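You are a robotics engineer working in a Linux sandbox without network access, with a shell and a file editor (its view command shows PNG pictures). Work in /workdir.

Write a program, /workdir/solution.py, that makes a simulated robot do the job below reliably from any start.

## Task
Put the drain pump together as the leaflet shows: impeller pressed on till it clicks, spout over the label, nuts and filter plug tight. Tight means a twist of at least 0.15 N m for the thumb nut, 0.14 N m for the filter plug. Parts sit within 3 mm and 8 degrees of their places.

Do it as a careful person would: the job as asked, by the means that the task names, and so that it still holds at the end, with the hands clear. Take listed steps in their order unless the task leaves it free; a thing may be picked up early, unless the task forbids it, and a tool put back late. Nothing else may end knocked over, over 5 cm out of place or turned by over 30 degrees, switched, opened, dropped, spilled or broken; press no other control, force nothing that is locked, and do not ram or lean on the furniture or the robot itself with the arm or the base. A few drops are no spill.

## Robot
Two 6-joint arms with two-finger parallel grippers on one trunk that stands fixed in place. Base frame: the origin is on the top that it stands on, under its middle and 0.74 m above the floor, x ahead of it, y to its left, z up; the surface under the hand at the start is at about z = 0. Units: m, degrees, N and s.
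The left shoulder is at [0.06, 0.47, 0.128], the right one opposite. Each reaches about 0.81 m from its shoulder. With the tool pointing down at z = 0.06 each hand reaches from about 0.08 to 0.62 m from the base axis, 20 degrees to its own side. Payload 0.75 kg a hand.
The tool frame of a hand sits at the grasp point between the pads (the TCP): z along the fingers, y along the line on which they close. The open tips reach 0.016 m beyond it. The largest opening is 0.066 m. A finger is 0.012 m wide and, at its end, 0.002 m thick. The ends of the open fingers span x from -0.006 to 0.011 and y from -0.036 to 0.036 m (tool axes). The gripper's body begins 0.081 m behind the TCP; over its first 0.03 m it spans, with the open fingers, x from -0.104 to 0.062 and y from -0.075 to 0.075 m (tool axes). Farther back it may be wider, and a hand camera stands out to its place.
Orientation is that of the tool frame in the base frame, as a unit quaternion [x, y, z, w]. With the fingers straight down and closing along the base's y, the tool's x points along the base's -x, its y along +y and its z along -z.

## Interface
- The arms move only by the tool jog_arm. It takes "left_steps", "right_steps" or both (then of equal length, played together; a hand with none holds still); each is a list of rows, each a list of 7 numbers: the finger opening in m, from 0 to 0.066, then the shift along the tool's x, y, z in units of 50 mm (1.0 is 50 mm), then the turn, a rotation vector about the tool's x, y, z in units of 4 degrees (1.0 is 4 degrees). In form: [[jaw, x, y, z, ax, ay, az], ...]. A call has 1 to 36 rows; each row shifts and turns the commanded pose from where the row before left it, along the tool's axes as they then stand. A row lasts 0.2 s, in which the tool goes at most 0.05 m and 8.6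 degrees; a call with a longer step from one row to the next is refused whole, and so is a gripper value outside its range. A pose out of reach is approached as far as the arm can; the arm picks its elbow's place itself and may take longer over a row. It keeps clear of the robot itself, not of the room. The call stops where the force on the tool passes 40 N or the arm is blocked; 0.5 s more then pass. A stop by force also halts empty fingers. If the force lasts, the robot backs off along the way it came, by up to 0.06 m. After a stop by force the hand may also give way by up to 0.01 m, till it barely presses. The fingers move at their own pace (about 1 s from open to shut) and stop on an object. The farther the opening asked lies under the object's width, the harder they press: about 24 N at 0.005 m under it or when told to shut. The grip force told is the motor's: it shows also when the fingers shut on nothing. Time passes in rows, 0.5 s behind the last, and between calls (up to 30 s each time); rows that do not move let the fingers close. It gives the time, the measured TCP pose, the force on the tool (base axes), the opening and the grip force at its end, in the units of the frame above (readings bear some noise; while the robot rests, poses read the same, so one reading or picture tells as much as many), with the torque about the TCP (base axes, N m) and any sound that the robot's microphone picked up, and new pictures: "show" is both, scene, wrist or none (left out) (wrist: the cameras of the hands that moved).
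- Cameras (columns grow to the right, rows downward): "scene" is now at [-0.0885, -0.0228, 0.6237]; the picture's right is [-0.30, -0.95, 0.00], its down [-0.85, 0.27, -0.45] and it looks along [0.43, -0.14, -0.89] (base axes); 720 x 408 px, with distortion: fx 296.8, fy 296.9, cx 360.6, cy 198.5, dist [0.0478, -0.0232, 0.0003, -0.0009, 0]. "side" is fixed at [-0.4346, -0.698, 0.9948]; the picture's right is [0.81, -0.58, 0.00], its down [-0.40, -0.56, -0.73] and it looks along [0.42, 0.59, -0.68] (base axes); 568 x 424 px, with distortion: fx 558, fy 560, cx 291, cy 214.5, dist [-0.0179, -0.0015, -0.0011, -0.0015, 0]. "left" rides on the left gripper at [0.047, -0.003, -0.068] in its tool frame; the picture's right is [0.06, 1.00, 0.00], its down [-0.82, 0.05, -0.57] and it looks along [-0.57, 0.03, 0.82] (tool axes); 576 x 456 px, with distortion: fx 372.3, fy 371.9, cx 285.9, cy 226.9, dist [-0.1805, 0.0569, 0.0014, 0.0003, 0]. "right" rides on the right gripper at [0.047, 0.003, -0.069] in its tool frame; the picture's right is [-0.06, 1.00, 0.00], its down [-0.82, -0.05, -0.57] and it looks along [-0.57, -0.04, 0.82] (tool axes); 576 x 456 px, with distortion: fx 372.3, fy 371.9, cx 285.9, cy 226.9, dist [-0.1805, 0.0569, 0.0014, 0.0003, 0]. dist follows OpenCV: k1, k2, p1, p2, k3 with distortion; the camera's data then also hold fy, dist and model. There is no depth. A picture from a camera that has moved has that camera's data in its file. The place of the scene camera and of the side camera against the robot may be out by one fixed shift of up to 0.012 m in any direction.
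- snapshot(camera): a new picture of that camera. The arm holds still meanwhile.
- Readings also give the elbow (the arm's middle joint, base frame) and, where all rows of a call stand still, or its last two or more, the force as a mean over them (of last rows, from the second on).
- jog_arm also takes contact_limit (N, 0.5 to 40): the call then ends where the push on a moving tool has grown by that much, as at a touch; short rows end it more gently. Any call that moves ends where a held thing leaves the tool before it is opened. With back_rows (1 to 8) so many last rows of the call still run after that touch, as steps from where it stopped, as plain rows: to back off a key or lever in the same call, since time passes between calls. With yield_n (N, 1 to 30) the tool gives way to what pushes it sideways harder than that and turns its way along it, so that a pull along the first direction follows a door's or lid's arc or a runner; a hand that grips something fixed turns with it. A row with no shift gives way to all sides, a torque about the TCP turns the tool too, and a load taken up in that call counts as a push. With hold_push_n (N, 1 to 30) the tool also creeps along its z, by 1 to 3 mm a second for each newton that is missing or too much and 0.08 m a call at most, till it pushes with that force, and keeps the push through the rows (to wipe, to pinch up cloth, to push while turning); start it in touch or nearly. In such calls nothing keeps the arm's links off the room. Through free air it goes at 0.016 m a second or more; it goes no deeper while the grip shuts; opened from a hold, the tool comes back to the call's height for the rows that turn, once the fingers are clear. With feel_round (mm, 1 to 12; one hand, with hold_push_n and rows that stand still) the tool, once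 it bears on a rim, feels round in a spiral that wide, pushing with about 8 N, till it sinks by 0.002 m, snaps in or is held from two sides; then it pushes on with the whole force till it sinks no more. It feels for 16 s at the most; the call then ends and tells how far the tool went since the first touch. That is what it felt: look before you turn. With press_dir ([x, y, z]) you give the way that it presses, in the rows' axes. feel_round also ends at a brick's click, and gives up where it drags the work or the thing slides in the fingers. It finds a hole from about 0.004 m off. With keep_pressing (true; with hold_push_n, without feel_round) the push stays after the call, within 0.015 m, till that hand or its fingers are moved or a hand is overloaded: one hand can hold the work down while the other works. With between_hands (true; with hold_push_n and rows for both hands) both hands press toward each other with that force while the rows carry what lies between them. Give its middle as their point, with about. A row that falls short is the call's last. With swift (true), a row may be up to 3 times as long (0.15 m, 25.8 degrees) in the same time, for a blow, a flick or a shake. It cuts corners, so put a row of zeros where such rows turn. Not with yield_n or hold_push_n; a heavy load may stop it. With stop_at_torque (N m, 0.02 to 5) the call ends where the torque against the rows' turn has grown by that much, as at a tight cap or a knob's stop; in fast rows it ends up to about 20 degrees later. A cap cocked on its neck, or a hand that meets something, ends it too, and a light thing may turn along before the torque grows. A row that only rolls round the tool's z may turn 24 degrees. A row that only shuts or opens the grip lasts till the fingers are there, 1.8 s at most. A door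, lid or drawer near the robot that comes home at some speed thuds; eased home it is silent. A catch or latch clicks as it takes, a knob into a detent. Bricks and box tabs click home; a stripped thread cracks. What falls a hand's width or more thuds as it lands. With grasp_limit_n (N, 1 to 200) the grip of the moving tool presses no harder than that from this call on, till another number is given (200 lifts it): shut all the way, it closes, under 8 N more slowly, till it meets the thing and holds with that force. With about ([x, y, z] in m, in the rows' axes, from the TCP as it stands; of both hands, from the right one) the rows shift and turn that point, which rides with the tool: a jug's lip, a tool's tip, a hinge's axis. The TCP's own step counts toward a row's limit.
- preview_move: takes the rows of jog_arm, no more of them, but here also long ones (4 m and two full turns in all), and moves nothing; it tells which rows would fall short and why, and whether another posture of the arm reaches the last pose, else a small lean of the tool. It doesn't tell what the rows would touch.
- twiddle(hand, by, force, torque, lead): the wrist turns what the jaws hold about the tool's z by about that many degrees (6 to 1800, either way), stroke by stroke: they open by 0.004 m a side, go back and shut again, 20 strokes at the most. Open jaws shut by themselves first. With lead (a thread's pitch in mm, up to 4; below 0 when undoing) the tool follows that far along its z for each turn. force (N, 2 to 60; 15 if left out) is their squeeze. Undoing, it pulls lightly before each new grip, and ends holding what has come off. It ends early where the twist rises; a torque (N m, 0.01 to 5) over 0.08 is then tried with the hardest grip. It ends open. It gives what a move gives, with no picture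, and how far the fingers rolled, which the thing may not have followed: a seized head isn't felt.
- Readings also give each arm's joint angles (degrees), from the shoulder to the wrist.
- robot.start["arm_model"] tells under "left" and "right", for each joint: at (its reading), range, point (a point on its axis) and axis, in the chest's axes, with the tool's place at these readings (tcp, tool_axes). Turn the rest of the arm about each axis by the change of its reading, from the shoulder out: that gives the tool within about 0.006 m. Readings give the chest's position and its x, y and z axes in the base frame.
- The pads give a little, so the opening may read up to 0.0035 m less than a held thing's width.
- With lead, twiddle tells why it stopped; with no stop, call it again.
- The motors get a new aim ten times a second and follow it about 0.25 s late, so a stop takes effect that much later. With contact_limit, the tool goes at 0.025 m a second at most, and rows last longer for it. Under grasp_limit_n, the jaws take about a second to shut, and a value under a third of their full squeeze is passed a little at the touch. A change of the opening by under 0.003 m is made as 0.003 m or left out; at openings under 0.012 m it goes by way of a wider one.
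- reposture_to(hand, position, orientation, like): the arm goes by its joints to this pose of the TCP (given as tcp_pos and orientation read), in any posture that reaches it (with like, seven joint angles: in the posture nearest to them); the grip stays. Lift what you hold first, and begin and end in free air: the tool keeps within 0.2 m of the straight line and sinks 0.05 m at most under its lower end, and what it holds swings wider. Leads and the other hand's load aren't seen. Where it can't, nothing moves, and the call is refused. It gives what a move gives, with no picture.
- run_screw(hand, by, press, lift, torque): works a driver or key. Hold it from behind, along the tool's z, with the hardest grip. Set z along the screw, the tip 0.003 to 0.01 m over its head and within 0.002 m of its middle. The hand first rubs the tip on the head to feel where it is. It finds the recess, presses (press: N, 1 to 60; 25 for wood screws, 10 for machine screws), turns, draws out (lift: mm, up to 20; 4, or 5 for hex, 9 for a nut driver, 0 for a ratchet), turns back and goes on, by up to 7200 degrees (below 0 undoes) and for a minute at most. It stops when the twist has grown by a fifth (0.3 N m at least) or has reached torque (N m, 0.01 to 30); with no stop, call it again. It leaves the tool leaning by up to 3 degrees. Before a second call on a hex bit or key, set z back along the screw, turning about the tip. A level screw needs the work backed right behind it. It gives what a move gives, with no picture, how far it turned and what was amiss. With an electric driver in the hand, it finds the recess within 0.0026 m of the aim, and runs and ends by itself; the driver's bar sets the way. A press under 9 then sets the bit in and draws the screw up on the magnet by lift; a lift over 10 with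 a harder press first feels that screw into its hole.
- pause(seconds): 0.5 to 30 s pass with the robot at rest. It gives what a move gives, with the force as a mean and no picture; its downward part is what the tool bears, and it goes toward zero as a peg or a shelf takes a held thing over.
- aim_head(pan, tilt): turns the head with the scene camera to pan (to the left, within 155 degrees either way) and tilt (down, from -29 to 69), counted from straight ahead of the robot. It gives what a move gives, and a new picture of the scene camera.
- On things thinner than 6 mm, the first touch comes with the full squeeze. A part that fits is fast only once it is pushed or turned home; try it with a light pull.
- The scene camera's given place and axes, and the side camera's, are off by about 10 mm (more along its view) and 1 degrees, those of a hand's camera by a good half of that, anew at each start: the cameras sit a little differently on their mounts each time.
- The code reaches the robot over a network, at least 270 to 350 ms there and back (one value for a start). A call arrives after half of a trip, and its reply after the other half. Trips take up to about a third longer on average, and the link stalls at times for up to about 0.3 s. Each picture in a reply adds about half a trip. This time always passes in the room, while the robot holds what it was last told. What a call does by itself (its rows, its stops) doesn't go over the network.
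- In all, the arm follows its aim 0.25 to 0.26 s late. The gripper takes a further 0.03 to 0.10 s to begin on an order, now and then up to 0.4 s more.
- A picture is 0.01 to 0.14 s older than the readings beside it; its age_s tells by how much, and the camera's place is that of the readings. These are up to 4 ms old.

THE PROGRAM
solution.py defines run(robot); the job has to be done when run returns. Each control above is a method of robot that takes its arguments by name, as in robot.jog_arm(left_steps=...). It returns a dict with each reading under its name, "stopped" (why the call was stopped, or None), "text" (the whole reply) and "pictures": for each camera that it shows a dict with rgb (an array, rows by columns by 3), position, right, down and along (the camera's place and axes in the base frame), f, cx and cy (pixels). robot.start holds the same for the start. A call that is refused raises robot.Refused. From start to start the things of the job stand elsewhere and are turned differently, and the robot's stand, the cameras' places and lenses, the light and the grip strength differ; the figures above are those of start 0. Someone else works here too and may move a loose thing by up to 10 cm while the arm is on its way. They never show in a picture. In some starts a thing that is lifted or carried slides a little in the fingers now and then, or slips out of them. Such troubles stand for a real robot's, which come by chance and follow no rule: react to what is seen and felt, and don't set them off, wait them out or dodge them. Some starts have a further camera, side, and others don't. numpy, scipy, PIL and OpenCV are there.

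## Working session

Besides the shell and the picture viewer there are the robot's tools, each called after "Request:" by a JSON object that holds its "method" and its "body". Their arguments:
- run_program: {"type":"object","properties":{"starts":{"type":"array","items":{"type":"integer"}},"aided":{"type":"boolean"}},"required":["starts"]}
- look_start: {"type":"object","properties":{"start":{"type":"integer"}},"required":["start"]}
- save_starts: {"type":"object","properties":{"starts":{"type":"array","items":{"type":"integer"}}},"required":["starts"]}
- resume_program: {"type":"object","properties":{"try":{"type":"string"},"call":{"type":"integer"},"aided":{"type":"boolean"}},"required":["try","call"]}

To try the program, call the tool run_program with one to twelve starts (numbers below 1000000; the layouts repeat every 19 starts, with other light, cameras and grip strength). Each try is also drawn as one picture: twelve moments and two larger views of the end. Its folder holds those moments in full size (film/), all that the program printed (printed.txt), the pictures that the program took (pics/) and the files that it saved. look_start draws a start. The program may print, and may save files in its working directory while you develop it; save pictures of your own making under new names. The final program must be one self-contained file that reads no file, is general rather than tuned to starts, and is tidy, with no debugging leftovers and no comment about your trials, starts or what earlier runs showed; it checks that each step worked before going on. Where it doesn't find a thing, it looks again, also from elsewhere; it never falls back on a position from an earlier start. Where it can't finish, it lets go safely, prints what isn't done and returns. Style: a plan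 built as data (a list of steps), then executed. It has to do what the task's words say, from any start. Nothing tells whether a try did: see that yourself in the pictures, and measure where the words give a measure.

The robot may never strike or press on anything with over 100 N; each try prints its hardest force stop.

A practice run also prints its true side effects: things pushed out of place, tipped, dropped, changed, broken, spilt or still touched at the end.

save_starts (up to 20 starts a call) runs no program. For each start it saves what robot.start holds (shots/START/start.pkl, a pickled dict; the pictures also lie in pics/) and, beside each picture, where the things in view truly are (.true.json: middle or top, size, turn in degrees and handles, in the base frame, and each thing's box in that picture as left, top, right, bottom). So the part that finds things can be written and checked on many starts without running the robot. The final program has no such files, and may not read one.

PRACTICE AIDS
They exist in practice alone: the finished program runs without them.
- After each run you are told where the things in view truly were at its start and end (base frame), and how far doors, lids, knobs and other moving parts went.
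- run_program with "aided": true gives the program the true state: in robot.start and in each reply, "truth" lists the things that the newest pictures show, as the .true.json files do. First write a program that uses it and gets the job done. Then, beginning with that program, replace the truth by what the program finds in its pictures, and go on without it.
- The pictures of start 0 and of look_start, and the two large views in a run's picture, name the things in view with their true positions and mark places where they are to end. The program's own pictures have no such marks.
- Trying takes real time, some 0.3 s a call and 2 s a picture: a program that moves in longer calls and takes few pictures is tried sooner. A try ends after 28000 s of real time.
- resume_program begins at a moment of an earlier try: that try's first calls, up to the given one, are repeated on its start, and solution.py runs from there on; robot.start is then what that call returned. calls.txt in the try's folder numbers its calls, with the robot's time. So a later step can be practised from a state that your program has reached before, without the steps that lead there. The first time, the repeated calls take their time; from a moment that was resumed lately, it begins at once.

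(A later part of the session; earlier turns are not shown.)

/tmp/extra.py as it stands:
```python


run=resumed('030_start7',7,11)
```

```bash
cd /workdir && cat src/70_bench*
```

```text
# ---------------------------------------------------------------- finding things

SLIDE = [1.5, 0.3, 2.5, 1 * DEG, 4 * DEG, 3 * DEG]    # how a load may shift in the fingers


class Thing:
    """A thing that stands upright, on the table or on its carrier."""

    def __init__(self, belief, name, shape):
        self.belief, self.name, self.shape = belief, name, shape
        self.known, self.carrier = False, None
        self.turns = 0.0                 # by which it has been screwed down
        self.first = self.last = None    # where it was when it was first and last lost sight of

    def names(self):
        return [self.name] + (self.carrier.names() if self.carrier else [])

    def put(self, pose, across, up, yaw, carrier=None):
        """Sets where the thing stands, and how unsure that is in mm and degrees."""
        self.belief.start(self.name, [*pose[:3, 3], yaw_of(pose)], [across, across, up, yaw * DEG])
        self.known, self.carrier = True, carrier

    def doubt(self, across, up, yaw):
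        self.belief.loosen(self.name, [across, across, up, yaw * DEG])

    def lose(self):
        self.last, self.known, self.carrier, self.turns = self.place(), False, None, 0.0
        self.first = self.last if self.first is None else self.first

    def set_height(self, height):
        self.belief[self.name][2] = height

    def local(self):
        return upright(self.belief[self.name][:3], self.belief[self.name][3])

    def pose(self):
        return self.carrier.pose() @ self.local() if self.carrier else self.local()

    def place(self):
        return self.pose()[:3, 3]


class Bench:
    """The things of the job, and what the cameras tell of them."""

    def __init__(self, link, belief):
        self.link, self.belief = link, belief
        self.motor = Thing(belief, "motor", MOTOR)
        self.boards = {side: Thing(belief, f"{side} board", BOARD) for side in ("left", "right")}
        self.parts = {}

    def things(self):
        return [thing for thing in (self.motor, *self.parts.values()) if thing.known]

    def stands(self):
        """The stands on the boards, as solids and pose: they are where their parts were first found."""
        return [([part.shape.stand], frame((*(part.place() if part.first is None else part.first)[:2], BOARD_TOP)))
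                for part in self.parts.values() if part.shape.stand and (part.known or part.first is not None)]

    def headroom(self):
        """A height that clears everything."""
        return 20 + max([STUD_TOP] + [thing.place()[2] + thing.shape.height for thing in self.things()])

    def crowding(self, points, part):
        """How much other things are in the way of these points."""
        others = [(thing.shape.solids, thing.pose()) for thing in self.things() if thing is not part]
        others += [(solids, pose) for solids, pose in self.stands() if np.linalg.norm((pose[:3, 3] - part.place())[:2]) > 10]
        return sum(weight * solid.holds(carry(inverse(pose), points), margin).any()
                   for solids, pose in others for solid in solids for margin, weight in ((0, 9), (2, 3), (5, 1)))

    def free_spot(self, side):
        """The spot of a board that is farthest from everything on it."""
        taken = [(thing.place(), thing.shape.radius) for thing in self.things()]
        taken += [(pose[:3, 3], solids[0].radius) for solids, pose in self.stands()]
        spots = carry(self.boards[side].pose(), [(x, y, 0) for x in range(-60, 61, 20) for y in range(-60, 61, 20)])
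        return max(spots, key=lambda spot: min(np.linalg.norm((spot - place)[:2]) - radius for place, radius in taken))

    def survey(self, picture):
        """Finds the boards and the motor in a picture of the scene camera."""
        def best(shape, centre, reach, gap, least):
            back = inverse(picture.camera)
            matches = [locate(picture, seen_as(shape.solids), back @ pose, spread(10, 10, 10, 1.2, 6), 3)
                       for pose in sweep(picture, picture.camera, shape, centre, reach, lambda spots: 0, gap)]
            note("survey", np.array([match.score for match in matches]))  # dev
            poses = [picture.camera @ match.pose for match in sorted(matches, key=lambda match: -match.score)
                     if match.score > least]
            return [upright(pose[:3, 3] * (1, 1, 0), yaw_of(pose)) for pose in poses]

        boards = best(BOARD, (250, 0), 450, 5, 0.6)[:2]
        if len(boards) < 2:
            return False
        middle = (boards[0] + boards[1])[:2, 3] / 2
        motors = best(MOTOR, middle, 100, 3, 0.48) or best(MOTOR, middle, 350, 3, 0.48)
        if not motors:
            return False
        self.motor.put(motors[0], 15, 0.3, 2)
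        for board, pose in zip(self.boards.values(), sorted(boards, key=lambda pose: -pose[1, 3])):
            board.put(upright(pose[:3, 3], wrap(yaw_of(pose), BOARD.period)), 15, 0.3, 2)
        return True

    def screens(self, hand, thing):
        """What may hide a thing from the hand's camera."""
        back, place = inverse(hand.camera()), (hand.pose() if thing is hand.load else thing.pose())[:3, 3]
        near = [(other.shape.solids, back @ other.pose()) for other in self.things() if other is not thing
                and np.linalg.norm(other.place() - place) < other.shape.radius + thing.shape.radius + 50]
        near += [(solids, back @ pose) for solids, pose in self.stands() if np.linalg.norm(pose[:3, 3] - place) < 70]
        if thing is hand.load:
            near.append(([Fingers(hand.opening())], inverse(hand.mount())))
        elif hand.load:
            near.append((hand.load.shape.solids, inverse(hand.mount()) @ hand.held()))
        return near

    def observe(self, hand, picture, thing, least=0.45):
        """Looks for a thing where it is expected, and learns from it if it is there."""
        expectation = self.belief.expect(lambda: inverse(hand.camera()) @ thing.pose(), hand.names + thing.names(),
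                                         thing.shape.radius)
        outline = seen_as(thing.shape.solids, self.screens(hand, thing))
        match = locate(picture, outline, *expectation[:2])
        good = match.quality > least and match.seen > 0.12
        show(picture, outline(match.pose), match.pose, f"{thing.name} {match.quality:.2f}")  # dev
        note("see", thing.name, "q", match.quality, "seen", match.seen, "d", unstep(inverse(expectation[0]) @ match.pose) / [1, 1, 1, DEG, DEG, DEG], "" if good else "MISSED")  # dev
        if good:
            self.belief.learn(expectation, match)
        return good

    def askew(self, hand, picture, thing):
        """How a thing lies shifted and tilted against its expected pose; None if it is not there."""
        prior, outline = inverse(hand.camera()) @ thing.pose(), seen_as(thing.shape.solids, self.screens(hand, thing))
        play = thing.shape.radius / 10
        match = locate(picture, outline, prior, spread(min(play, 2), min(play, 2), 2.5, min(2 * play, 4), 8 if thing.shape.period else 0.1))
        show(picture, outline(match.pose), match.pose, f"askew {match.quality:.2f}")  # dev
        note("askew", thing.name, "q", match.quality, "seen", match.seen)  # dev
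        return unstep(inverse(prior) @ match.pose) if match.quality > 0.45 and match.seen > 0.12 else None

    def track(self, hand, picture, thing):
        """Observes a loose thing that may have been nudged."""
        for across, yaw in ((0.3, 0.2), (3, 2), (10, 6)):
            thing.doubt(across, 0, yaw if thing.shape.period else 0)
            if self.observe(hand, picture, thing, 0.45 if across < 1 else 0.52):
                return True
        return False

    def observe_load(self, hand, picture, least=0.35):
        """Sees how the load sits in the fingers, and whether it has slid there."""
        shape, picture = hand.load.shape, copy(picture)
        picture.hidden = np.zeros_like(picture.hidden)
        outline = seen_as(shape.solids, self.screens(hand, hand.load))

        def look(belief):
            hand.belief = belief
            expectation = belief.expect(lambda: inverse(hand.mount()) @ hand.held() @ step(belief[hand.guise]),
                                        [hand.skew, hand.slip, hand.guise], shape.radius)
            hand.belief = self.belief
            return expectation, locate(picture, outline, *expectation[:2])

        looser = deepcopy(self.belief)
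        looser.loosen(hand.slip, SLIDE)
        (expectation, match), slid = look(self.belief), look(looser)
        note("held", hand.load.name, "q", match.quality, slid[1].quality, "score", match.score, slid[1].score)  # dev
        if match.quality < 0.72 * hand.quality and slid[1].score > match.score + 0.1 and slid[1].quality > least:
            self.belief.loosen(hand.slip, SLIDE)
            expectation, match = slid
        good = match.quality > least
        show(picture, outline(match.pose), match.pose, f"held {match.quality:.2f}")  # dev
        if good:
            self.belief.learn(expectation, match)
            hand.quality = match.quality
        note("   slip", self.belief[hand.slip] / [1, 1, 1, DEG, DEG, DEG], "guise", self.belief[hand.guise] / [1, 1, 1, DEG, DEG, DEG], "SLID" if match is slid[1] else "", "" if good else "MISSED")  # dev
        return good

    def ground(self, spots):
        """The height at which a thing would lie at these spots."""
        levels = [(board, BOARD.solids[0]) for board in self.boards.values()]
        levels += [(self.motor, MOTOR_BASE), (self.motor, MOTOR_FLANGE)]
        height = np.zeros(np.shape(spots)[:-1])
        for thing, block in levels:
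            if thing.known:
                over = (np.abs(carry(inverse(thing.pose()), spots)[..., :2]) < block.high[:2]).all(-1)
                height = np.maximum(height, over * block.high[2])
        return height

    def search(self, hand, picture, part, centre, reach, least=0.5):
        """Looks for a part all over an area."""
        camera, back, shape = hand.camera(), inverse(hand.camera()), part.shape
        lift, turn = np.mean(shape.rests), 8 if shape.period else 0.1

        def fitted(pose):
            stand = [([shape.stand], back @ frame((*pose[:2, 3], BOARD_TOP)))] if shape.stand else []
            return locate(picture, seen_as(shape.solids, stand), back @ pose, spread(4, 4, 1 + lift, 0.7, turn), 3)

        def best(poses):
            matches = [fitted(pose) for pose in poses]
            note("search", part.name, [f'{m.score:.2f}@{(camera @ m.pose)[:2, 3].round()}' for m in matches][:4])  # dev
            match = max(matches, key=lambda match: match.score)
            pose = camera @ match.pose
            return match.score, np.array([*pose[:2, 3], self.ground(pose[:3, 3]) + lift]), yaw_of(pose)

        taken = [other for other in self.things() if other is not part and other.shape is shape]
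        poses = [pose for pose in sweep(picture, camera, shape, centre, reach, lambda spots: self.ground(spots) + lift,
                                        max(3, shape.radius / 9))
                 if all(np.linalg.norm((pose[:3, 3] - other.place())[:2]) > shape.radius for other in taken)]
        if not poses:
            return False
        score, place, yaw = best(poses)
        if shape.period:
            score, place, yaw = best(upright(place, yaw + by) for by in np.arange(0, shape.period, 30 * DEG))
        if score < least:
            return False
        part.put(upright(place, yaw), 6, 0.5 + lift, turn)
        part.known = self.observe(hand, picture, part)
        return part.known
```

```bash
cd /workdir && cat src/80_job*
```

```text
# ---------------------------------------------------------------- the job

@dataclass
class Grip:
    """How a part is taken."""
    height: float             # of the fingertips over its foot
    width: float
    force: float = 200.0
    gap: float = 16.0         # how much wider the fingers open
    yaw: float = 0.0          # of the hand against the part, where the part is not round
    aside: float = 0.0        # of the fingertips from its axis, along the line on which they close

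    def opening(self):
        return min(self.width + self.gap, WIDEST)

    def tool(self, place, yaw):
        return upright(place, yaw) @ frame((0, self.aside, self.height)) @ DOWN @ frame((-PAD, 0, -TIP))


@dataclass
class Press:
    """How the fingertips push a part home."""
    opening: float
    home: float               # the height of its foot there
    click: bool = False


@dataclass
class Hook:
    """How a close-fitting disc or ring gets past the spigot's rim: tilted, its low edge first, then sideways."""
    tilt: float
    start: float              # its offset toward the low side as it goes down
    end: float                # and when that edge is drawn against the spigot


@dataclass
class Thread:
    """How a part is screwed down, stroke by stroke."""
    height: float             # of the fingertips over its foot
    sweep: float              # of one stroke
    pitch: float
    turns: float              # from the thread's start to where it bears
    off: float                # of its axis from the wrist's, along the tool's x
    notch: float              # by which it is tightened between two readings of the twist
    lean: float = 0.0         # of the hand, away from the housing
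    sink: float = 0.0         # of the hand's aim in a stroke, to keep the pump down on the table
    squeeze: float = 200.0    # while it is tightened; the fingers slip before the thread could strip


@dataclass
class Fitting:
    """A part and its place in the motor's frame. Its foot meets the pump at the height `rim`,
    is let go at `drop` and then lies at `seat`."""
    name: str
    shape: Shape
    board: str                # on which it lies at first
    side: str                 # of the hand that puts it on
    grip: Grip
    rim: float
    drop: float
    seat: float
    at: tuple = (0.0, 0.0)
    guide: str = None         # the part whose axis it goes onto
    yaw: float = 0.0          # of the hand against the motor
    lean: float = 0.0         # of the part toward the side on which it is held
    hook: Hook = None
    press: Press = None
    thread: Thread = None


TRUNK = 35.0     # the tool stays this far ahead of the robot's middle
TIGHT = 0.26     # N m: the twist that is asked for, and a margin for the noise of its reading


class Job:
    def __init__(self, robot, fittings):
        self.link, self.belief = Link(robot), Belief()
        self.hands = {side: Hand(self.link, self.belief, side) for side in ("left", "right")}
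        self.bench = Bench(self.link, self.belief)
        self.motor, self.parts, self.fittings = self.bench.motor, self.bench.parts, fittings
        self.parts.update({fitting.name: Thing(self.belief, fitting.name, fitting.shape) for fitting in fittings})
        self.hand = None      # the one at work

    # ------------------------------------------------------------ getting about

    def lifted(self, pose):
        """This pose, raised till the fingers and their load clear everything."""
        hang = max(self.hand.held()[2, 3], TIP) if self.hand.load else TIP
        return shifted(pose, max(self.bench.headroom() + hang - pose[2, 3], 0) * UP)

    def travel(self, goal):
        start = self.hand.pose()
        if np.linalg.norm((goal - start)[:2, 3]) < 15:
            self.hand.move(goal, stride=12)
        else:
            self.hand.move(self.lifted(start), self.lifted(goal), goal)

    def face(self, point, distance, yaw, lean=0.0):
        """A picture of a point from this side, or None where the arm does not reach."""
        hand = self.hand
        vantage = self.lifted(hand.vantage(point, distance, yaw, lean))
        if vantage[0, 3] < TRUNK or not hand.reaches(self.lifted(hand.pose()), vantage):
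            return None
        self.travel(vantage)
        return hand.picture()

    def clear_out(self):
        self.hand.move(self.lifted(self.hand.pose()), stride=8, learn=False)

    def park(self):
        hand = self.hand
        rest = shifted(DOWN, (230, -340 * hand.inward, 220))
        self.clear_out()
        hand.move(rest, learn=False)
        hand.reposture(hand.joints)
        self.hand = None

    def survey(self):
        start = self.link.robot.start["pictures"]
        for side, self.hand in self.hands.items():
            self.hand.find_fingers(Picture(start[side]))
            self.park()
        if self.bench.survey(Picture(start["scene"])):
            return
        for pan, tilt in ((0, 62), (12, 55), (-12, 55), (0, 45)):
            if self.bench.survey(Picture(self.link.call("aim_head", pan=pan, tilt=tilt)["pictures"]["scene"])):
                return
        raise Trouble("the motor and the boards are not in sight")

    def use(self, side):
        """Brings a hand in. Its looks at the motor from three sides tell where both of them truly are."""
        if self.hand is self.hands[side] and self.motor.known:
            return self.hand
        if self.hand:
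            self.park()
        hand = self.hand = self.hands[side]
        place, self.motor.known = self.motor.place(), False
        looks = 0
        for yaw, lean, distance in ((60, 15, 220), (90, 0, 190), (20, 25, 190), (20, 0, 190), (60, 0, 290), (0, 0, 290)):
            picture = self.face(place + FLANGE * UP, distance, hand.inward * yaw * DEG, lean * DEG)
            if picture is None:
                continue
            hand.find_fingers(picture)
            if self.bench.track(hand, picture, self.motor) or self.bench.search(hand, picture, self.motor, place, 130):
                place, self.motor.known, looks = self.motor.place(), True, looks + 1
            if looks == 3:
                break
        if not looks:
            raise Trouble("the motor is not in sight")
        return hand

    def look_at_pump(self):
        picture = self.hand.picture()
        if not self.bench.track(self.hand, picture, self.motor):
            self.motor.known = False
            raise Trouble("the motor is not where it was")
        if self.hand.load:
            self.bench.observe_load(self.hand, picture)
        return picture

    # ------------------------------------------------------------ taking a part

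    def find(self, part):
        """Looks where the part should be and, if it is not there, round about."""
        hand, bench = self.hand, self.bench
        board = bench.boards[hand.side]
        loose = [self.parts[fitting.name] for fitting in self.fittings
                 if fitting.board == hand.side and not self.parts[fitting.name].carrier or fitting.name == part.name]
        views = [(board.place(), 0), (board.place(), 50), (self.motor.place(), 60)]
        if part.last is not None:
            views.insert(0, (part.last, 60))
        views += [(anchor.place() + (x, y, 0), 30) for anchor in (self.motor, board)
                  for x, y in ((130, 0), (-110, 0), (0, 130), (0, -130))]
        hand.jaw = WIDEST
        for centre, yaw in views:
            centre = np.array([*centre[:2], bench.ground(centre)])
            picture = self.face(centre, 270, hand.inward * yaw * DEG, 15 * DEG)
            if picture is None:
                continue
            for anchor in (board, self.motor):
                if np.linalg.norm((anchor.place() - centre)[:2]) < 140:
                    bench.track(hand, picture, anchor)
            for other in loose:
                if other.known and not bench.track(hand, picture, other):
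                    other.lose()
            for other in loose:
                if not other.known:
                    bench.search(hand, picture, other, centre, 140)
            if part.known:
                return
        raise Trouble(f"the {part.name} is not in sight")

    def roomiest(self, fitting, place, yaws, best):
        """Of these yaws of the hand at a part, the one that leaves it the most room, and is near the best."""
        hand, hull = self.hand, hand_hull(fitting.grip.opening())

        def cost(yaw):
            tool = fitting.grip.tool(place, yaw)
            return (self.bench.crowding(carry(tool, hull), self.parts[fitting.name]) + abs(wrap(yaw - best))
                    + 100 * (not hand.reaches(self.lifted(hand.pose()), self.lifted(tool), tool)))

        return min(yaws, key=cost)

    def grip_yaw(self, fitting):
        """The yaw of the hand against the part."""
        part = self.parts[fitting.name]
        own, best = yaw_of(part.pose()), yaw_of(self.bench.boards[self.hand.side].pose())
        if part.shape is IMPELLER:
            yaws = best + wrap(own + fitting.grip.yaw - best, 90 * DEG) + np.radians([0, 90, -90])
        elif part.shape is HOUSING:
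            yaws, best = own + np.radians(np.arange(-60, 181, 20)), own
        else:
            yaws = best + np.radians(np.arange(-105, 106, 15))
        return self.roomiest(fitting, part.place(), yaws, best) - own

    def pick(self, fitting):
        hand, part, grip = self.hand, self.parts[fitting.name], fitting.grip
        self.find(part)
        anchor = min((self.motor, self.bench.boards[hand.side]), key=lambda thing: np.linalg.norm(thing.place() - part.place()))
        hand.jaw = grip.opening()
        yaw = self.grip_yaw(fitting)
        note("pick", part.name, part.place(), "yaw", (yaw + yaw_of(part.pose())) / DEG, truth(self, part.name))  # dev

        def over(up):
            return shifted(grip.tool(part.place(), yaw_of(part.pose()) + yaw), up * UP)

        def look():
            picture = hand.picture()
            anchor.doubt(0.3, 0, 0.2)
            self.bench.observe(hand, picture, anchor)
            if not self.bench.track(hand, picture, part):
                part.lose()
                raise Trouble(f"the {part.name} is not where it was")

        for up in (45, 8):
            self.travel(over(part.shape.height - grip.height + up))
            look()
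        hand.approach(over(3), 1.0)
        look()
        hand.approach(over(0), 0.8)
        hand.shut(grip.force)
        hold = inverse(hand.pose()) @ part.pose()
        note("grip", hand.opening(), hand.reading("gripper_force"), hold[:3, 3])  # dev
        if abs(hand.opening() - grip.width) > 4.5:
            raise Trouble(f"the fingers have not closed on the {part.name}")
        hold[1, 3] = -grip.aside
        hand.take(part, hold)
        self.bench.observe_load(hand, hand.picture())
        hand.rise(32, stride=5)
        self.bench.observe_load(hand, hand.picture())

    def set_down(self, fitting, spot):
        hand, back = self.hand, inverse(self.hand.held())
        spot = np.array([*spot[:2], self.bench.ground(spot)])
        yaw = self.roomiest(fitting, spot, np.radians(np.arange(-90, 91, 30)), 0)
        goal = upright(spot, yaw + yaw_of(DOWN) - yaw_of(back)) @ back
        self.travel(shifted(goal, 12 * UP))
        hand.move(shifted(goal, -0.5 * UP), stride=1.5, learn=False)
        hand.relax()
        self.open_and_leave(hand.opening() + 10)

    def pass_over(self, fitting):
        """Stands a part on the table, before or behind the motor, where the other hand reaches it."""
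        if not self.use(fitting.board).load:
            self.pick(fitting)
        x = self.motor.place()[0]
        self.set_down(fitting, np.array([x + np.copysign(108, 215 - x), 0, 0]))

    def open_and_leave(self, opening):
        hand = self.hand
        if hand.load:
            hand.let_go()
        hand.grip(min(opening, WIDEST))
        self.clear_out()

    # ------------------------------------------------------------ putting it on

    def over(self, fitting, foot, miss=(0, 0), tilt=0.0):
        """The tool's pose that holds the load over its place, with its foot at this height."""
        motor, back = self.motor.pose(), inverse(self.hand.held())
        axis = self.parts[fitting.guide].place() if fitting.guide else carry(motor, (*fitting.at, 0))
        place = (*(axis[:2] + miss), foot)
        if fitting.shape is HOUSING:
            return upright(place, yaw_of(motor)) @ back
        return (upright(place, yaw_of(motor) + fitting.yaw) @ frame(axes=rotation((-fitting.lean, tilt, 0)))
                @ upright((0, 0, 0), yaw_of(DOWN) - yaw_of(back)) @ back)

    def report(self, fitting, tag):  # dev
        hand = self.hand  # dev
        held = hand.pose() @ hand.held()  # dev
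        note(tag, "load", held[:3, 3] - self.motor.place(), "tilt", held[:2, 2] / DEG, "F", hand.reading("contact_force"), "w", hand.opening(), truth(self, fitting.name))  # dev

    def hover(self, fitting):
        self.travel(self.lifted(self.over(fitting, fitting.rim)))
        self.look_at_pump()
        for up, tolerance in ((12, 3.0), (3, 1.0)):
            self.hand.approach(self.over(fitting, fitting.rim + up), tolerance)
            self.look_at_pump()
            self.report(fitting, "hover")  # dev

    def enter(self, fitting):
        """Lowers the load past the rim; where it bears on the rim, it tries again a little aside."""
        hand, depth = self.hand, min(5, fitting.rim - fitting.drop + 1)
        for attempt in range(8):
            miss = (attempt > 1) * 0.8 * np.array([np.cos(2.4 * attempt), np.sin(2.4 * attempt)])
            hand.approach(self.over(fitting, fitting.rim + 2, miss))
            hand.move(self.over(fitting, fitting.rim - depth, miss), stride=1.5, learn=False)
            self.look_at_pump()
            self.report(fitting, "enter")  # dev
            if hand.foot() < fitting.rim - depth / 2:
                return
        raise Trouble(f"the {fitting.name} does not go on")

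    def lower(self, fitting):
        hand, push = self.hand, 0
        while hand.foot() > fitting.drop + 1.5 and push < 7:
            before = hand.foot()
            hand.move(self.over(fitting, max(before - (3 if push else 16), fitting.drop - 0.5)), stride=1.5, learn=False, push=push)
            push += 2 * (hand.foot() > before - 1.5)
            self.report(fitting, f"lower {push}")  # dev
        if hand.foot() > fitting.drop + 3:
            raise Trouble(f"the {fitting.name} is stuck on its way down")

    def hook_in(self, fitting):
        hand, hook = self.hand, fitting.hook
        low_side = upright((0, 0, 0), yaw_of(self.motor.pose()) + fitting.yaw)[:2, 0]
        floor = fitting.seat + fitting.shape.radius * np.sin(hook.tilt)
        for up, offset, stride in ((5, hook.start, 3), (-0.5, hook.start, 1), (-0.5, hook.end, 0.7)):
            hand.move(self.over(fitting, floor + up, offset * low_side, hook.tilt), stride=stride, learn=False)
            self.report(fitting, "hook")  # dev
            if up > 0:
                self.look_at_pump()

    def sits(self, fitting, yaw=0.0):
        """Sees whether a part that has left the fingers lies at its place."""
        hand, part = self.hand, self.parts[fitting.name]
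        hand.jaw = WIDEST
        place = carry(self.motor.pose(), (*fitting.at, fitting.seat + part.shape.height / 2))
        for turn in (0, 35):
            facing = yaw_of(self.motor.pose()) + hand.inward * turn * DEG
            self.travel(self.lifted(hand.vantage(place, 130, facing)))
            picture = self.look_at_pump()
            part.put(upright((*fitting.at, fitting.seat), yaw), 1.0, 2.5, 8 if part.shape.period else 0.1, self.motor)
            off = self.bench.askew(hand, picture, part)
            note("placed", part.name, off if off is None else off / [1, 1, 1, DEG, DEG, DEG], truth(self, part.name))  # dev
            if off is not None and np.hypot(*off[:2]) < 2.5 and off[2] < (5 if fitting.press else 2):
                self.bench.observe(hand, picture, part)
                if not fitting.press:
                    part.set_height(fitting.seat)
                return True
        part.lose()
        return False

    def fit(self, fitting):
        """Puts a part on the pump, unless it is there."""
        hand, part = self.use(fitting.side), self.parts[fitting.name]
        if part.carrier:
            return
        if not hand.load:
            place = carry(self.motor.pose(), (*fitting.at, 0))
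            if part.last is not None and np.linalg.norm((part.last - place)[:2]) < 10 and self.sits(fitting):
                return
            self.pick(fitting)
        self.hover(fitting)
        if fitting.drop < fitting.rim:
            self.enter(fitting)
            self.lower(fitting)
        if fitting.hook:
            self.hook_in(fitting)
        else:
            hand.relax()
        yaw = yaw_of(inverse(self.motor.pose()) @ hand.pose() @ hand.held())
        self.open_and_leave(fitting.grip.width + (5 if fitting.grip.aside else 8))
        if not self.sits(fitting, yaw):
            raise Trouble(f"the {fitting.name} is not at its place")

    def press(self, fitting):
        """Puts a part on and pushes it home with the fingertips, harder and harder."""
        self.fit(fitting)
        hand, part, press = self.hand, self.parts[fitting.name], fitting.press
        home, heard = press.home + part.shape.height, len(self.link.sounds)

        def tips_at(height):
            axis = self.parts[fitting.guide].place()[:2]
            return upright((*axis, height), yaw_of(self.motor.pose())) @ DOWN @ frame((-PAD, 0, -TIP))

        def clicked():
            return any("snap" in sound or "click" in sound for sound in self.link.sounds[heard:])

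        top = part.place()[2] + part.shape.height
        hand.jaw = press.opening
        self.travel(tips_at(top + 15))
        self.look_at_pump()
        hand.approach(tips_at(top + 4), 0.7)
        push, stalls = 0, 0
        while push < 34 and not clicked() and (press.click or stalls < 3):
            before = hand.tips()
            hand.move(tips_at(before - (1.5 if push else 3)), stride=1.5, learn=False, push=push)
            if hand.tips() > before - 0.6:
                push, stalls = push + 2.5, stalls + (hand.tips() < home + 1.5)
            note("press", push, hand.tips(), hand.reading("contact_force"), truth(self, part.name))  # dev
            if hand.tips() < home - 4:
                part.lose()
                raise Trouble(f"the {part.name} is not under the fingers")
        depth = hand.tips()
        self.open_and_leave(press.opening)
        if depth > home + 2 or press.click and not clicked():
            raise Trouble(f"the {part.name} has not gone home")
        part.set_height(press.home)

    # ------------------------------------------------------------ screwing it down

    def stroke_start(self, fitting, up=0.0):
        thread = fitting.thread
        foot = fitting.seat - thread.pitch * min(self.parts[fitting.name].turns, thread.turns)
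        place = carry(self.motor.pose(), (*fitting.at, foot + thread.height + up))
        return (upright(place, yaw_of(self.motor.pose()) + fitting.yaw) @ frame(axes=rotation((0, -thread.lean, 0)))
                @ DOWN @ upright((0, 0, 0), -thread.sweep / 2) @ frame((-thread.off, 0, -TIP)))

    def straddle(self, fitting):
        """Sets the open fingers round a part, for the start of a stroke."""
        hand = self.hand
        hand.jaw = fitting.grip.width + 8
        if np.linalg.norm((hand.pose() - self.stroke_start(fitting))[:3, 3]) > 8:
            self.travel(self.lifted(self.stroke_start(fitting)))
            self.look_at_pump()
            hand.move(self.stroke_start(fitting, fitting.shape.height - fitting.thread.height + 5), stride=6)
        self.look_at_pump()
        hand.approach(self.stroke_start(fitting), 0.8)
        hand.relax()

    def stroke(self, fitting, steps, force, limit):
        """One stroke. It is cut short where the twist passes the limit, and tells whether it was."""
        hand, part, thread = self.hand, self.parts[fitting.name], fitting.thread
        wide, turned, tight = hand.jaw, 0.0, False
        twists = []  # dev
        while turned < 0.999 * thread.sweep and not tight:
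            sink = [] if turned or not thread.sink else [(0, thread.sink, 0)]
            hand.twirl((0, 0, 0), *sink, (0, 0, thread.sweep / steps), (0, 0, 0), grasp_limit_n=force)
            turned, twist, width = turned + thread.sweep / steps, hand.twist(), hand.opening()
            twists.append(twist)  # dev
            if twist > limit:
                hand.twirl((0, 0, 0))
                tight = (twist + hand.twist()) / 2 > limit
        torque = hand.reading("wrist_torque")  # dev
        hand.twirl((wide, -thread.sink, 0), (wide, 0, 0), (wide, 0, -turned))
        hand.drag = max(hand.drag - 0.1 * (hand.twist() + 2 * hand.drag), 0)
        note("stroke", np.array(twists), torque, width, part.turns, truth(self, part.name), truth(self, "housing")[-7:], truth(self, "motor")[-17:], "drag", hand.drag)  # dev
        if abs(width - fitting.grip.width) > 4:
            if not self.sits(fitting):
                raise Trouble(f"the {part.name} is gone")
            raise Trouble(f"the fingers have not closed on the {part.name}")
        part.turns += 0.94 * turned / (360 * DEG)
        part.set_height(fitting.seat - thread.pitch * min(part.turns, thread.turns))
        return tight

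    def strokes(self, fitting, *how):
        """Makes one stroke after the other, and sets the hand anew now and then or where it has crept."""
        hand = self.use(fitting.side)
        while True:
            self.straddle(fitting)
            for _ in range(14):
                yield self.stroke(fitting, *how)
                if np.linalg.norm((hand.pose() - self.stroke_start(fitting))[:3, 3]) > 3.5:
                    break

    def run_down(self, fitting):
        """Puts a part on and screws it down lightly, till shortly before it bears."""
        part = self.parts[fitting.name]
        if not part.carrier:
            self.fit(fitting)
        for _ in self.strokes(fitting, 1, 8, np.inf):
            if part.turns > fitting.thread.turns - 0.55:
                return

    def tighten(self, fitting):
        """Screws on with a hard grip, till two strokes meet the full twist."""
        part, thread, count = self.parts[fitting.name], fitting.thread, 0
        end = part.turns + thread.turns / 2
        for tight in self.strokes(fitting, round(thread.sweep / thread.notch), thread.squeeze, TIGHT):
            count += tight
            if count == 2:
                return
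            if part.turns > end:
                raise Trouble(f"the {part.name} does not get tight")

    # ------------------------------------------------------------ after trouble

    def recover(self, regrip):
        """Takes the hand clear; a load stays in it, or is stood on the board to be taken anew."""
        hand = self.hand
        if hand and hand.load:
            self.clear_out()
            if regrip:
                fitting = next(fitting for fitting in self.fittings if fitting.name == hand.load.name)
                self.set_down(fitting, self.bench.free_spot(hand.side))
        elif hand:
            hand.relax()
            self.open_and_leave(hand.opening() + 8 if hand.jaw == 0 else hand.jaw)

    def retire(self):
        if self.hand:
            self.recover(regrip=True)
            self.hand.jaw = WIDEST
            self.park()


NUT_THREAD = Thread(7.5, 36 * DEG, 1.0, 5.9, 1.5, 6 * DEG, lean=6 * DEG)
PLUG_THREAD = Thread(30, 100 * DEG, 3.0, 2.15, 0.5, 4 * DEG, sink=4.0, squeeze=22)
FITTINGS = ROTOR_IN, PLATE_ON, SEAL_ON, IMPELLER_ON, GASKET_ON, HOUSING_ON, RIGHT_NUT, LEFT_NUT, PLUG_IN = [
    Fitting("rotor", ROTOR, "left", "left", Grip(37, 8), FLANGE, 26, 26),
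    Fitting("bearing plate", PLATE, "left", "left", Grip(6.5, 21), 86, 65, 56, guide="rotor", hook=Hook(5 * DEG, -0.5, 2.5)),
    Fitting("seal", SEAL, "left", "left", Grip(2.5, 19, force=5), 86, 81.5, 80.5, guide="rotor", press=Press(11, 69)),
    Fitting("impeller", IMPELLER, "left", "left", Grip(6.5, 17, gap=12, yaw=45 * DEG), 86, 79.5, 79, guide="rotor",
            press=Press(5, 78, click=True)),
    Fitting("gasket", GASKET, "left", "left", Grip(1.8, 7.4, force=20, aside=30.8), 63, 63, 55.6, yaw=-90 * DEG, lean=3 * DEG,
            hook=Hook(8 * DEG, 2.0, -3.0)),
    Fitting("housing", HOUSING, "right", "right", Grip(49, 40.2, gap=18), STUD_TOP, 63.4, 63.4),
    Fitting("right nut", NUT, "right", "right", Grip(6.5, 24), STUD_TOP, 75, 75, (0, -STUD_SPAN), yaw=90 * DEG, thread=NUT_THREAD),
    Fitting("left nut", NUT, "right", "left", Grip(6.5, 24), STUD_TOP, 75, 75, (0, STUD_SPAN), yaw=-90 * DEG, thread=NUT_THREAD),
    Fitting("filter plug", PLUG, "right", "right", Grip(30, 43), 129.4, 108, 108, yaw=45 * DEG, thread=PLUG_THREAD),
]

# Both nuts are run down before either is tightened: one alone would tip the housing over the gasket.
PLAN = [
    ("find the motor and the boards", Job.survey),
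    ("put the rotor in", Job.fit, ROTOR_IN),
    ("put the bearing plate on", Job.fit, PLATE_ON),
    ("push the seal on", Job.press, SEAL_ON),
    ("press the impeller on till it clicks", Job.press, IMPELLER_ON),
    ("lay the gasket on", Job.fit, GASKET_ON),
    ("put the housing on, its spout over the label", Job.fit, HOUSING_ON),
    ("run the right nut down", Job.run_down, RIGHT_NUT),
    ("pass the left nut to the left hand", Job.pass_over, LEFT_NUT),
    ("run the left nut down", Job.run_down, LEFT_NUT),
    ("tighten the left nut", Job.tighten, LEFT_NUT),
    ("tighten the right nut", Job.tighten, RIGHT_NUT),
    ("go over the left nut again", Job.tighten, LEFT_NUT),
    ("screw the filter plug in", Job.run_down, PLUG_IN),
    ("tighten the filter plug", Job.tighten, PLUG_IN),
]
TRIES = 6


def attempt(job, title, action, *arguments):
    """Carries out a step, and tries it again after trouble. Tells whether it is done."""
    for count in range(TRIES):
        try:
            if count:
                job.recover(regrip=count % 2 == 0)
            action(job, *arguments)
            return True
        except Trouble as trouble:
            print(f"{title}: {trouble}")
            note("TROUBLE", title, trouble)  # dev
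    return False


def run(robot):
    job = Job(robot, FITTINGS)
    for index, step_of_plan in enumerate(PLAN):
        checkpoint(job, index)  # dev
        if not attempt(job, *step_of_plan):
            print("Not done:", "; ".join(title for title, *_ in PLAN[index:]))
            break
    else:
        print("The pump is put together.")
    attempt(job, "take the hand clear", Job.retire)
```

```bash
cd /workdir; ls; ls dev; ls runs 2>/dev/null | tail -30; cat build.py
```

```text
an1.py
build.py
dev
kin.py
mont.py
ov.py
pics
rows.npy
runs
shots
solution.py
src
start0
an2.py
arm0.py
b_finger.py
b_left.py
b_motor.py
b_motor2.py
b_right.py
b_right2.py
common.py
e1.py
e10.py
e11.py
e12.py
e2.py
e3.py
e4.py
e5.py
e6.py
e7.py
e8.py
e9.py
first.py
fitshape.py
hooks.py
kdata.pkl
kfit.py
lead.py
left_fit.pkl
motor_fit.pkl
plot.py
q1.py
q2.py
q3.py
q4.py
q5.py
q6.py
q7.py
r.py
replay.py
right_poses.pkl
rp.py
st.py
sub.py
t1.py
t_finger.py
t_scene.py
v1.py
v2.py
v3.py
vis0.py
031_start7
032_start7
033_start7
034_start7
035_start7
036_start7
037_start13
037_start5
038_start20
038_start21
038_start22
038_start23
038_start25
038_start27
038_start28
038_start30
038_start34
038_start35
038_start37
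038_start38
039_start20
039_start22
039_start25
039_start34
039_start41
039_start42
039_start43
039_start44
039_start45
039_start46
"""build.py [dev [extra.py ...]] -> solution.py"""
import glob,sys,re
dev=len(sys.argv)>1
text=''.join(open(f).read() for f in sorted(glob.glob('/workdir/src/*.py')))
if dev:
    text+='\n'+open('/workdir/dev/hooks.py').read()+''.join(open(f).read() for f in sys.argv[2:])+'\nrun=recorded(run)\n'
else:
    text=''.join(l for l in text.splitlines(True) if not l.rstrip().endswith('# dev'))
compile(text,'solution.py','exec')
open('/workdir/solution.py','w').write(text);print(len(text.splitlines()),'lines')
```

```bash
cd /workdir && cat dev/first.py dev/e12.py dev/q7.py dev/st.py dev/r.py; cat dev/hooks.py 2>/dev/null
```

```text
PLAN=PLAN[:7]+[PLAN[8]]
def tr(job,name):
    key={'seal':'shaft seal','gasket':'gasket ring','housing':'pump housing'}.get(name,name.replace('left ','thumb ').replace('right ','thumb '))
    return [t for t in job.link.reply.get('truth',[]) if t['name']==key]
def nearest(job,name,p):
    T=tr(job,name)
    return min(T,key=lambda t:np.linalg.norm(1000*np.array(t['centre'])[:2]-p[:2])) if T else None
def rel(job,f):
    h=job.hand;t=nearest(job,f.name,h.pose()[:3,3])
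    return (round(h.tips()-1000*t['foot_top_z'][0],1),t['tilt']) if t else None
def exp(robot):
    job=Job(robot,FITTINGS);job.survey();rng=np.random.default_rng(int(robot.start['left_tcp_pos'][0]*1e4))
    LEFT_NUT.grip=Grip(2.5,24)
    dead=set()
    def cycle(f,drop):
        h=job.use(f.board);part=job.parts[f.name]
        job.pick(f);home=part.last.copy();start=h.pose();a=rel(job,f)
        goal=job.lifted(shifted(start,(job.motor.place()-home)*(1,1,0)))
        if drop:
            u=rng.uniform(0.0,0.85);mid=job.lifted(shifted(start,u*(job.motor.place()-home)*(1,1,0)))
            near=job.lifted(shifted(start,max(u-.1,0)*(job.motor.place()-home)*(1,1,0)))
            job.travel(near);foot=h.foot();h.let_go();h.jaw=min(f.grip.width+25,66);h.move(mid,learn=False)
            job.link.call('pause',seconds=2);h.picture();job.link.call('snapshot',camera='scene')
            t=nearest(job,f.name,mid[:3,3])
            note('DROP',f.name,'u',u,'foot',foot,'from',mid[:2,3],t and (1000*np.array(t['centre']),t['tilt'],t['foot_top_z']));return
        job.travel(goal);job.look_at_pump();b=rel(job,f)
        job.travel(shifted(start,15*UP));job.bench.observe_load(h,h.picture());c=rel(job,f)
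        note('CARRY',f.name,a,b,c)
        back=inverse(h.held());yaw=yaw_of(h.pose()@h.held())
        h.approach(upright(home+3*UP,yaw)@back,0.8);h.move(upright(home-0.5*UP,yaw)@back,stride=1.5,learn=False);h.relax();job.open_and_leave(h.opening()+10)
    seq=[(f,False) for f in [LEFT_NUT,LEFT_NUT,HOUSING_ON]*4+[PLATE_ON,IMPELLER_ON,SEAL_ON]*2]+[(f,True) for f in FITTINGS]
    for f,drop in seq:
        if f.name in dead: continue
        try: cycle(f,drop)
        except Trouble as e:
            job.link.call('snapshot',camera='scene');t=nearest(job,f.name,job.hand.pose()[:3,3])
            note('EVENT',f.name,str(e)[:60],job.hand.pose()[:3,3],t and (1000*np.array(t['centre']),t['tilt']))
            if t and t['tilt']>10: dead.add(f.name)
            try: job.recover(True)
            except Trouble as e: note('EVENT2',e)
run=exp
import sys,re,glob,pickle
sys.argv=sys.argv[:1]
exec(open('/workdir/solution.py').read())
ims=[]
for r in sorted(glob.glob('/workdir/runs/039_*')):
    s,c=pickle.load(open(r+'/rec.pkl','rb'))
    for i,(n,k,rep) in enumerate(c):
        if n!='snapshot' or k['camera']=='scene' or isinstance(rep,str): continue
        for t in rep.get('truth',[]):
            if t['tilt']>60 and 'motor' not in t['name']:
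                d=unpack(rep)['pictures'][k['camera']];p=Picture(d);q=carry(inverse(p.camera),1000*np.array(t['centre']));px=p.pixels(q)
                R=int(max(t['size'])*1000*372/q[2]*0.8+22)
                if q[2]>60 and R<px[0]<576-R and R<px[1]<456-R and abs(px[0]-288)<170:
                    im=d['rgb'][int(px[1])-R:int(px[1])+R,int(px[0])-R:int(px[0])+R][::-1,::-1,::-1]
                    im=cv2.resize(im,(200,200),interpolation=cv2.INTER_CUBIC);cv2.putText(im,f"{r[-2:]} {t['name'][-6:]} {t['tilt']}",(2,12),0,.45,(255,0,255),1)
                    ims.append((t['name'],r,t['tilt'],q[2],im))
best={}
for nm,r,ti,dist,im in ims:
    if (nm,r,ti) not in best or dist<best[nm,r,ti][0]: best[nm,r,ti]=(dist,im)
keys=sorted(best);print(len(keys));tile([best[k][1] for k in keys][:30],6)
import sys,re
# st.py RUN : strokes in short
out=[]
for l in open(f'/workdir/runs/{sys.argv[1]}/log.txt'):
    m=re.match(r'\[(\d+)\] stroke \[(.*?)\] \[(.*?)\] (\S+) (\S+) (.*)',l)
    if m:
        k=int(sys.argv[2]) if len(sys.argv)>2 else -1
        t=re.findall(r'z \[\s*(\S+)\.\s+\S+\] yaw (\S+)\.0 tilt (\d+)',m[6]);t=t[min(k,len(t)-1)] if t else ('?','?','?')
        out.append(f"{m[2]}/{float(m[4]):.0f}/{t[0]}/{t[1]}")
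    elif re.search('===|TROUBLE|approach|stopped|heard',l): out.append('\n'+l.strip()[:90])
print(' '.join(out))
import sys,subprocess
# r.py RUN FIRST [LAST] [python statement] : builds a resuming solution and tells the call to resume at
run,first=sys.argv[1],int(sys.argv[2]);last=sys.argv[3] if len(sys.argv)>3 else 99
open('/tmp/extra.py','w').write(f"\n{sys.argv[4] if len(sys.argv)>4 else ''}\nrun=resumed('{run}',{first},{last})\n")
subprocess.run(['python3','/workdir/build.py','dev','/tmp/extra.py'])
print([l for l in open(f'/workdir/runs/{run}/log.txt') if f'=== step {first} ' in l])

import pickle,time,traceback,os
np.set_printoptions(precision=2,suppress=True,linewidth=220)
DEV={'calls':[],'shots':0,'out':'.'}
def note(*a):
    with open(DEV['out']+'/log.txt','a') as f: print(f"[{len(DEV['calls'])}]",*[f'{x:.2f}' if isinstance(x,(float,np.floating)) else x for x in a],file=f)
def trace(*a):
    with open(DEV['out']+'/trace.txt','a') as f: print(f"[{len(DEV['calls'])}]",*a,file=f)
class Saver(pickle.Pickler):
    def persistent_id(s,o):
        if isinstance(o,Recorder): return 'robot'
        return s.names.get(id(o))
def checkpoint(job,index):
    with open(f"{DEV['out']}/state_{index}.pkl",'wb') as f:
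        p=Saver(f);p.names={id(v):k for k,v in globals().items() if isinstance(v,type) and v.__module__==Saver.__module__ or isinstance(v,Shape)}
        p.dump((job,DEV.get('base',0)+len(DEV['calls'])))
    note('=== step',index,'call',DEV.get('base',0)+len(DEV['calls']),'t',job.link.reply['t'])
def restore(path,robot):
    class U(pickle.Unpickler):
        def persistent_load(s,k): return robot if k=='robot' else globals()[k]
    job,DEV['base']=U(open(path,'rb')).load();print('restored',job.link.reply['t'],robot.start['t']);return job
def overlay(pic,items,scale=1.5,rot=True,text=None):
    im=np.clip((pic.root/16)**2-4,0,255).astype(np.uint8)[:,:,::-1]
    im=cv2.resize(im,None,fx=scale,fy=scale,interpolation=cv2.INTER_CUBIC)
    for edges,pose in items:
        if not len(edges.points): continue
        px,n,off,st,sh=pic.nearest_edges(edges,pose,2)
        for q,o,s,h,w in zip(px,off,st,sh,edges.weights):
            if h and w: cv2.circle(im,tuple(np.round(((q+.5)*scale-.5)*16).astype(int)),int(11*scale),(0,255,0) if s>.25 and abs(o)<1 else (255,0,255),-1,cv2.LINE_AA,4)
    if rot: im=im[::-1,::-1].copy()
    if text: cv2.putText(im,text,(4,16),0,.5,(255,255,0),1,cv2.LINE_AA)
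    return im
def tile(ims,cols,out='/workdir/pics/m.png'):
    h=max(i.shape[0] for i in ims);w=max(i.shape[1] for i in ims)
    W=np.zeros((h*((len(ims)+cols-1)//cols),w*cols,3),np.uint8)
    for k,i in enumerate(ims): W[k//cols*h:k//cols*h+i.shape[0],k%cols*w:k%cols*w+i.shape[1]]=i
    cv2.imwrite(out,W)
def show(pic,edges,pose,text):
    if not hasattr(pic,'items'): pic.items=[];pic.text=f"{len(DEV['calls'])}";pic.n=len(DEV['calls'])
    pic.items.append((edges,pose));pic.text+=' '+text
    cv2.imwrite(f"{DEV['out']}/ov_{pic.n:04d}.jpg",overlay(pic,pic.items,1.25,pic.width<600,pic.text),[1,90])
class Recorder:
    def __init__(s,robot): s.r=robot;s.start=robot.start;s.Refused=robot.Refused
    def __getattr__(s,name):
        if name.startswith('__'): raise AttributeError(name)
        def call(**k):
            try: reply=getattr(s.r,name)(**k)
            except s.Refused as e:
                DEV['calls'].append((name,k,str(e)));raise
            DEV['calls'].append((name,k,reply));return reply
        return call
def pack(reply):
    if isinstance(reply,str) or not reply.get('pictures'): return reply
    return {**reply,'pictures':{c:{**p,'rgb':cv2.imencode('.png',p['rgb'])[1]} for c,p in reply['pictures'].items()}}
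def unpack(reply):
    if isinstance(reply,str) or not reply.get('pictures'): return reply
    return {**reply,'pictures':{c:{**p,'rgb':cv2.imdecode(p['rgb'],1)} for c,p in reply['pictures'].items()}}
def recorded(fn):
    def run(robot):
        try: fn(Recorder(robot))
        except Exception: print(traceback.format_exc())
        pickle.dump((pack(robot.start),[(n,k,pack(r)) for n,k,r in DEV['calls']]),open('rec.pkl','wb'))
    return run
def truth(job,name):
    T=job.link.reply.get('truth',[]);M=[t for t in T if t['name']=='pump motor']
    o=np.array(M[0]['centre'])*[1,1,0] if M else 0
    return ' | '.join(f"TRUE {'rel' if M else 'abs'} {(1000*(np.array(t['centre'])-o))[:2].round()} z {(1000*np.array(t['foot_top_z'])).round()} yaw {t['yaw']} tilt {t['tilt']}" for t in T if name.split()[-1] in t['name'] and 'board' not in t['name'] and not ('nut' in name and t['foot_top_z'][0]<0.012))


def resumed(path,first,last=99):
    def run(robot):
        job=restore('/workdir/runs/'+path+f'/state_{first}.pkl',robot);job.fittings=FITTINGS
        for h in job.hands.values(): h.__dict__.setdefault('drag',0.02);h.inward=-1 if h.side=='left' else 1
        for p in job.parts.values(): p.__dict__.setdefault('turns',0.0)
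        for index in range(first,min(last+1,len(PLAN))):
            if index>first: checkpoint(job,index)
            if not attempt(job,*PLAN[index]): print('NOT DONE',PLAN[index][0]);return
        checkpoint(job,index+1)
        if last>=len(PLAN): attempt(job,'clear',Job.retire)
    return run
```

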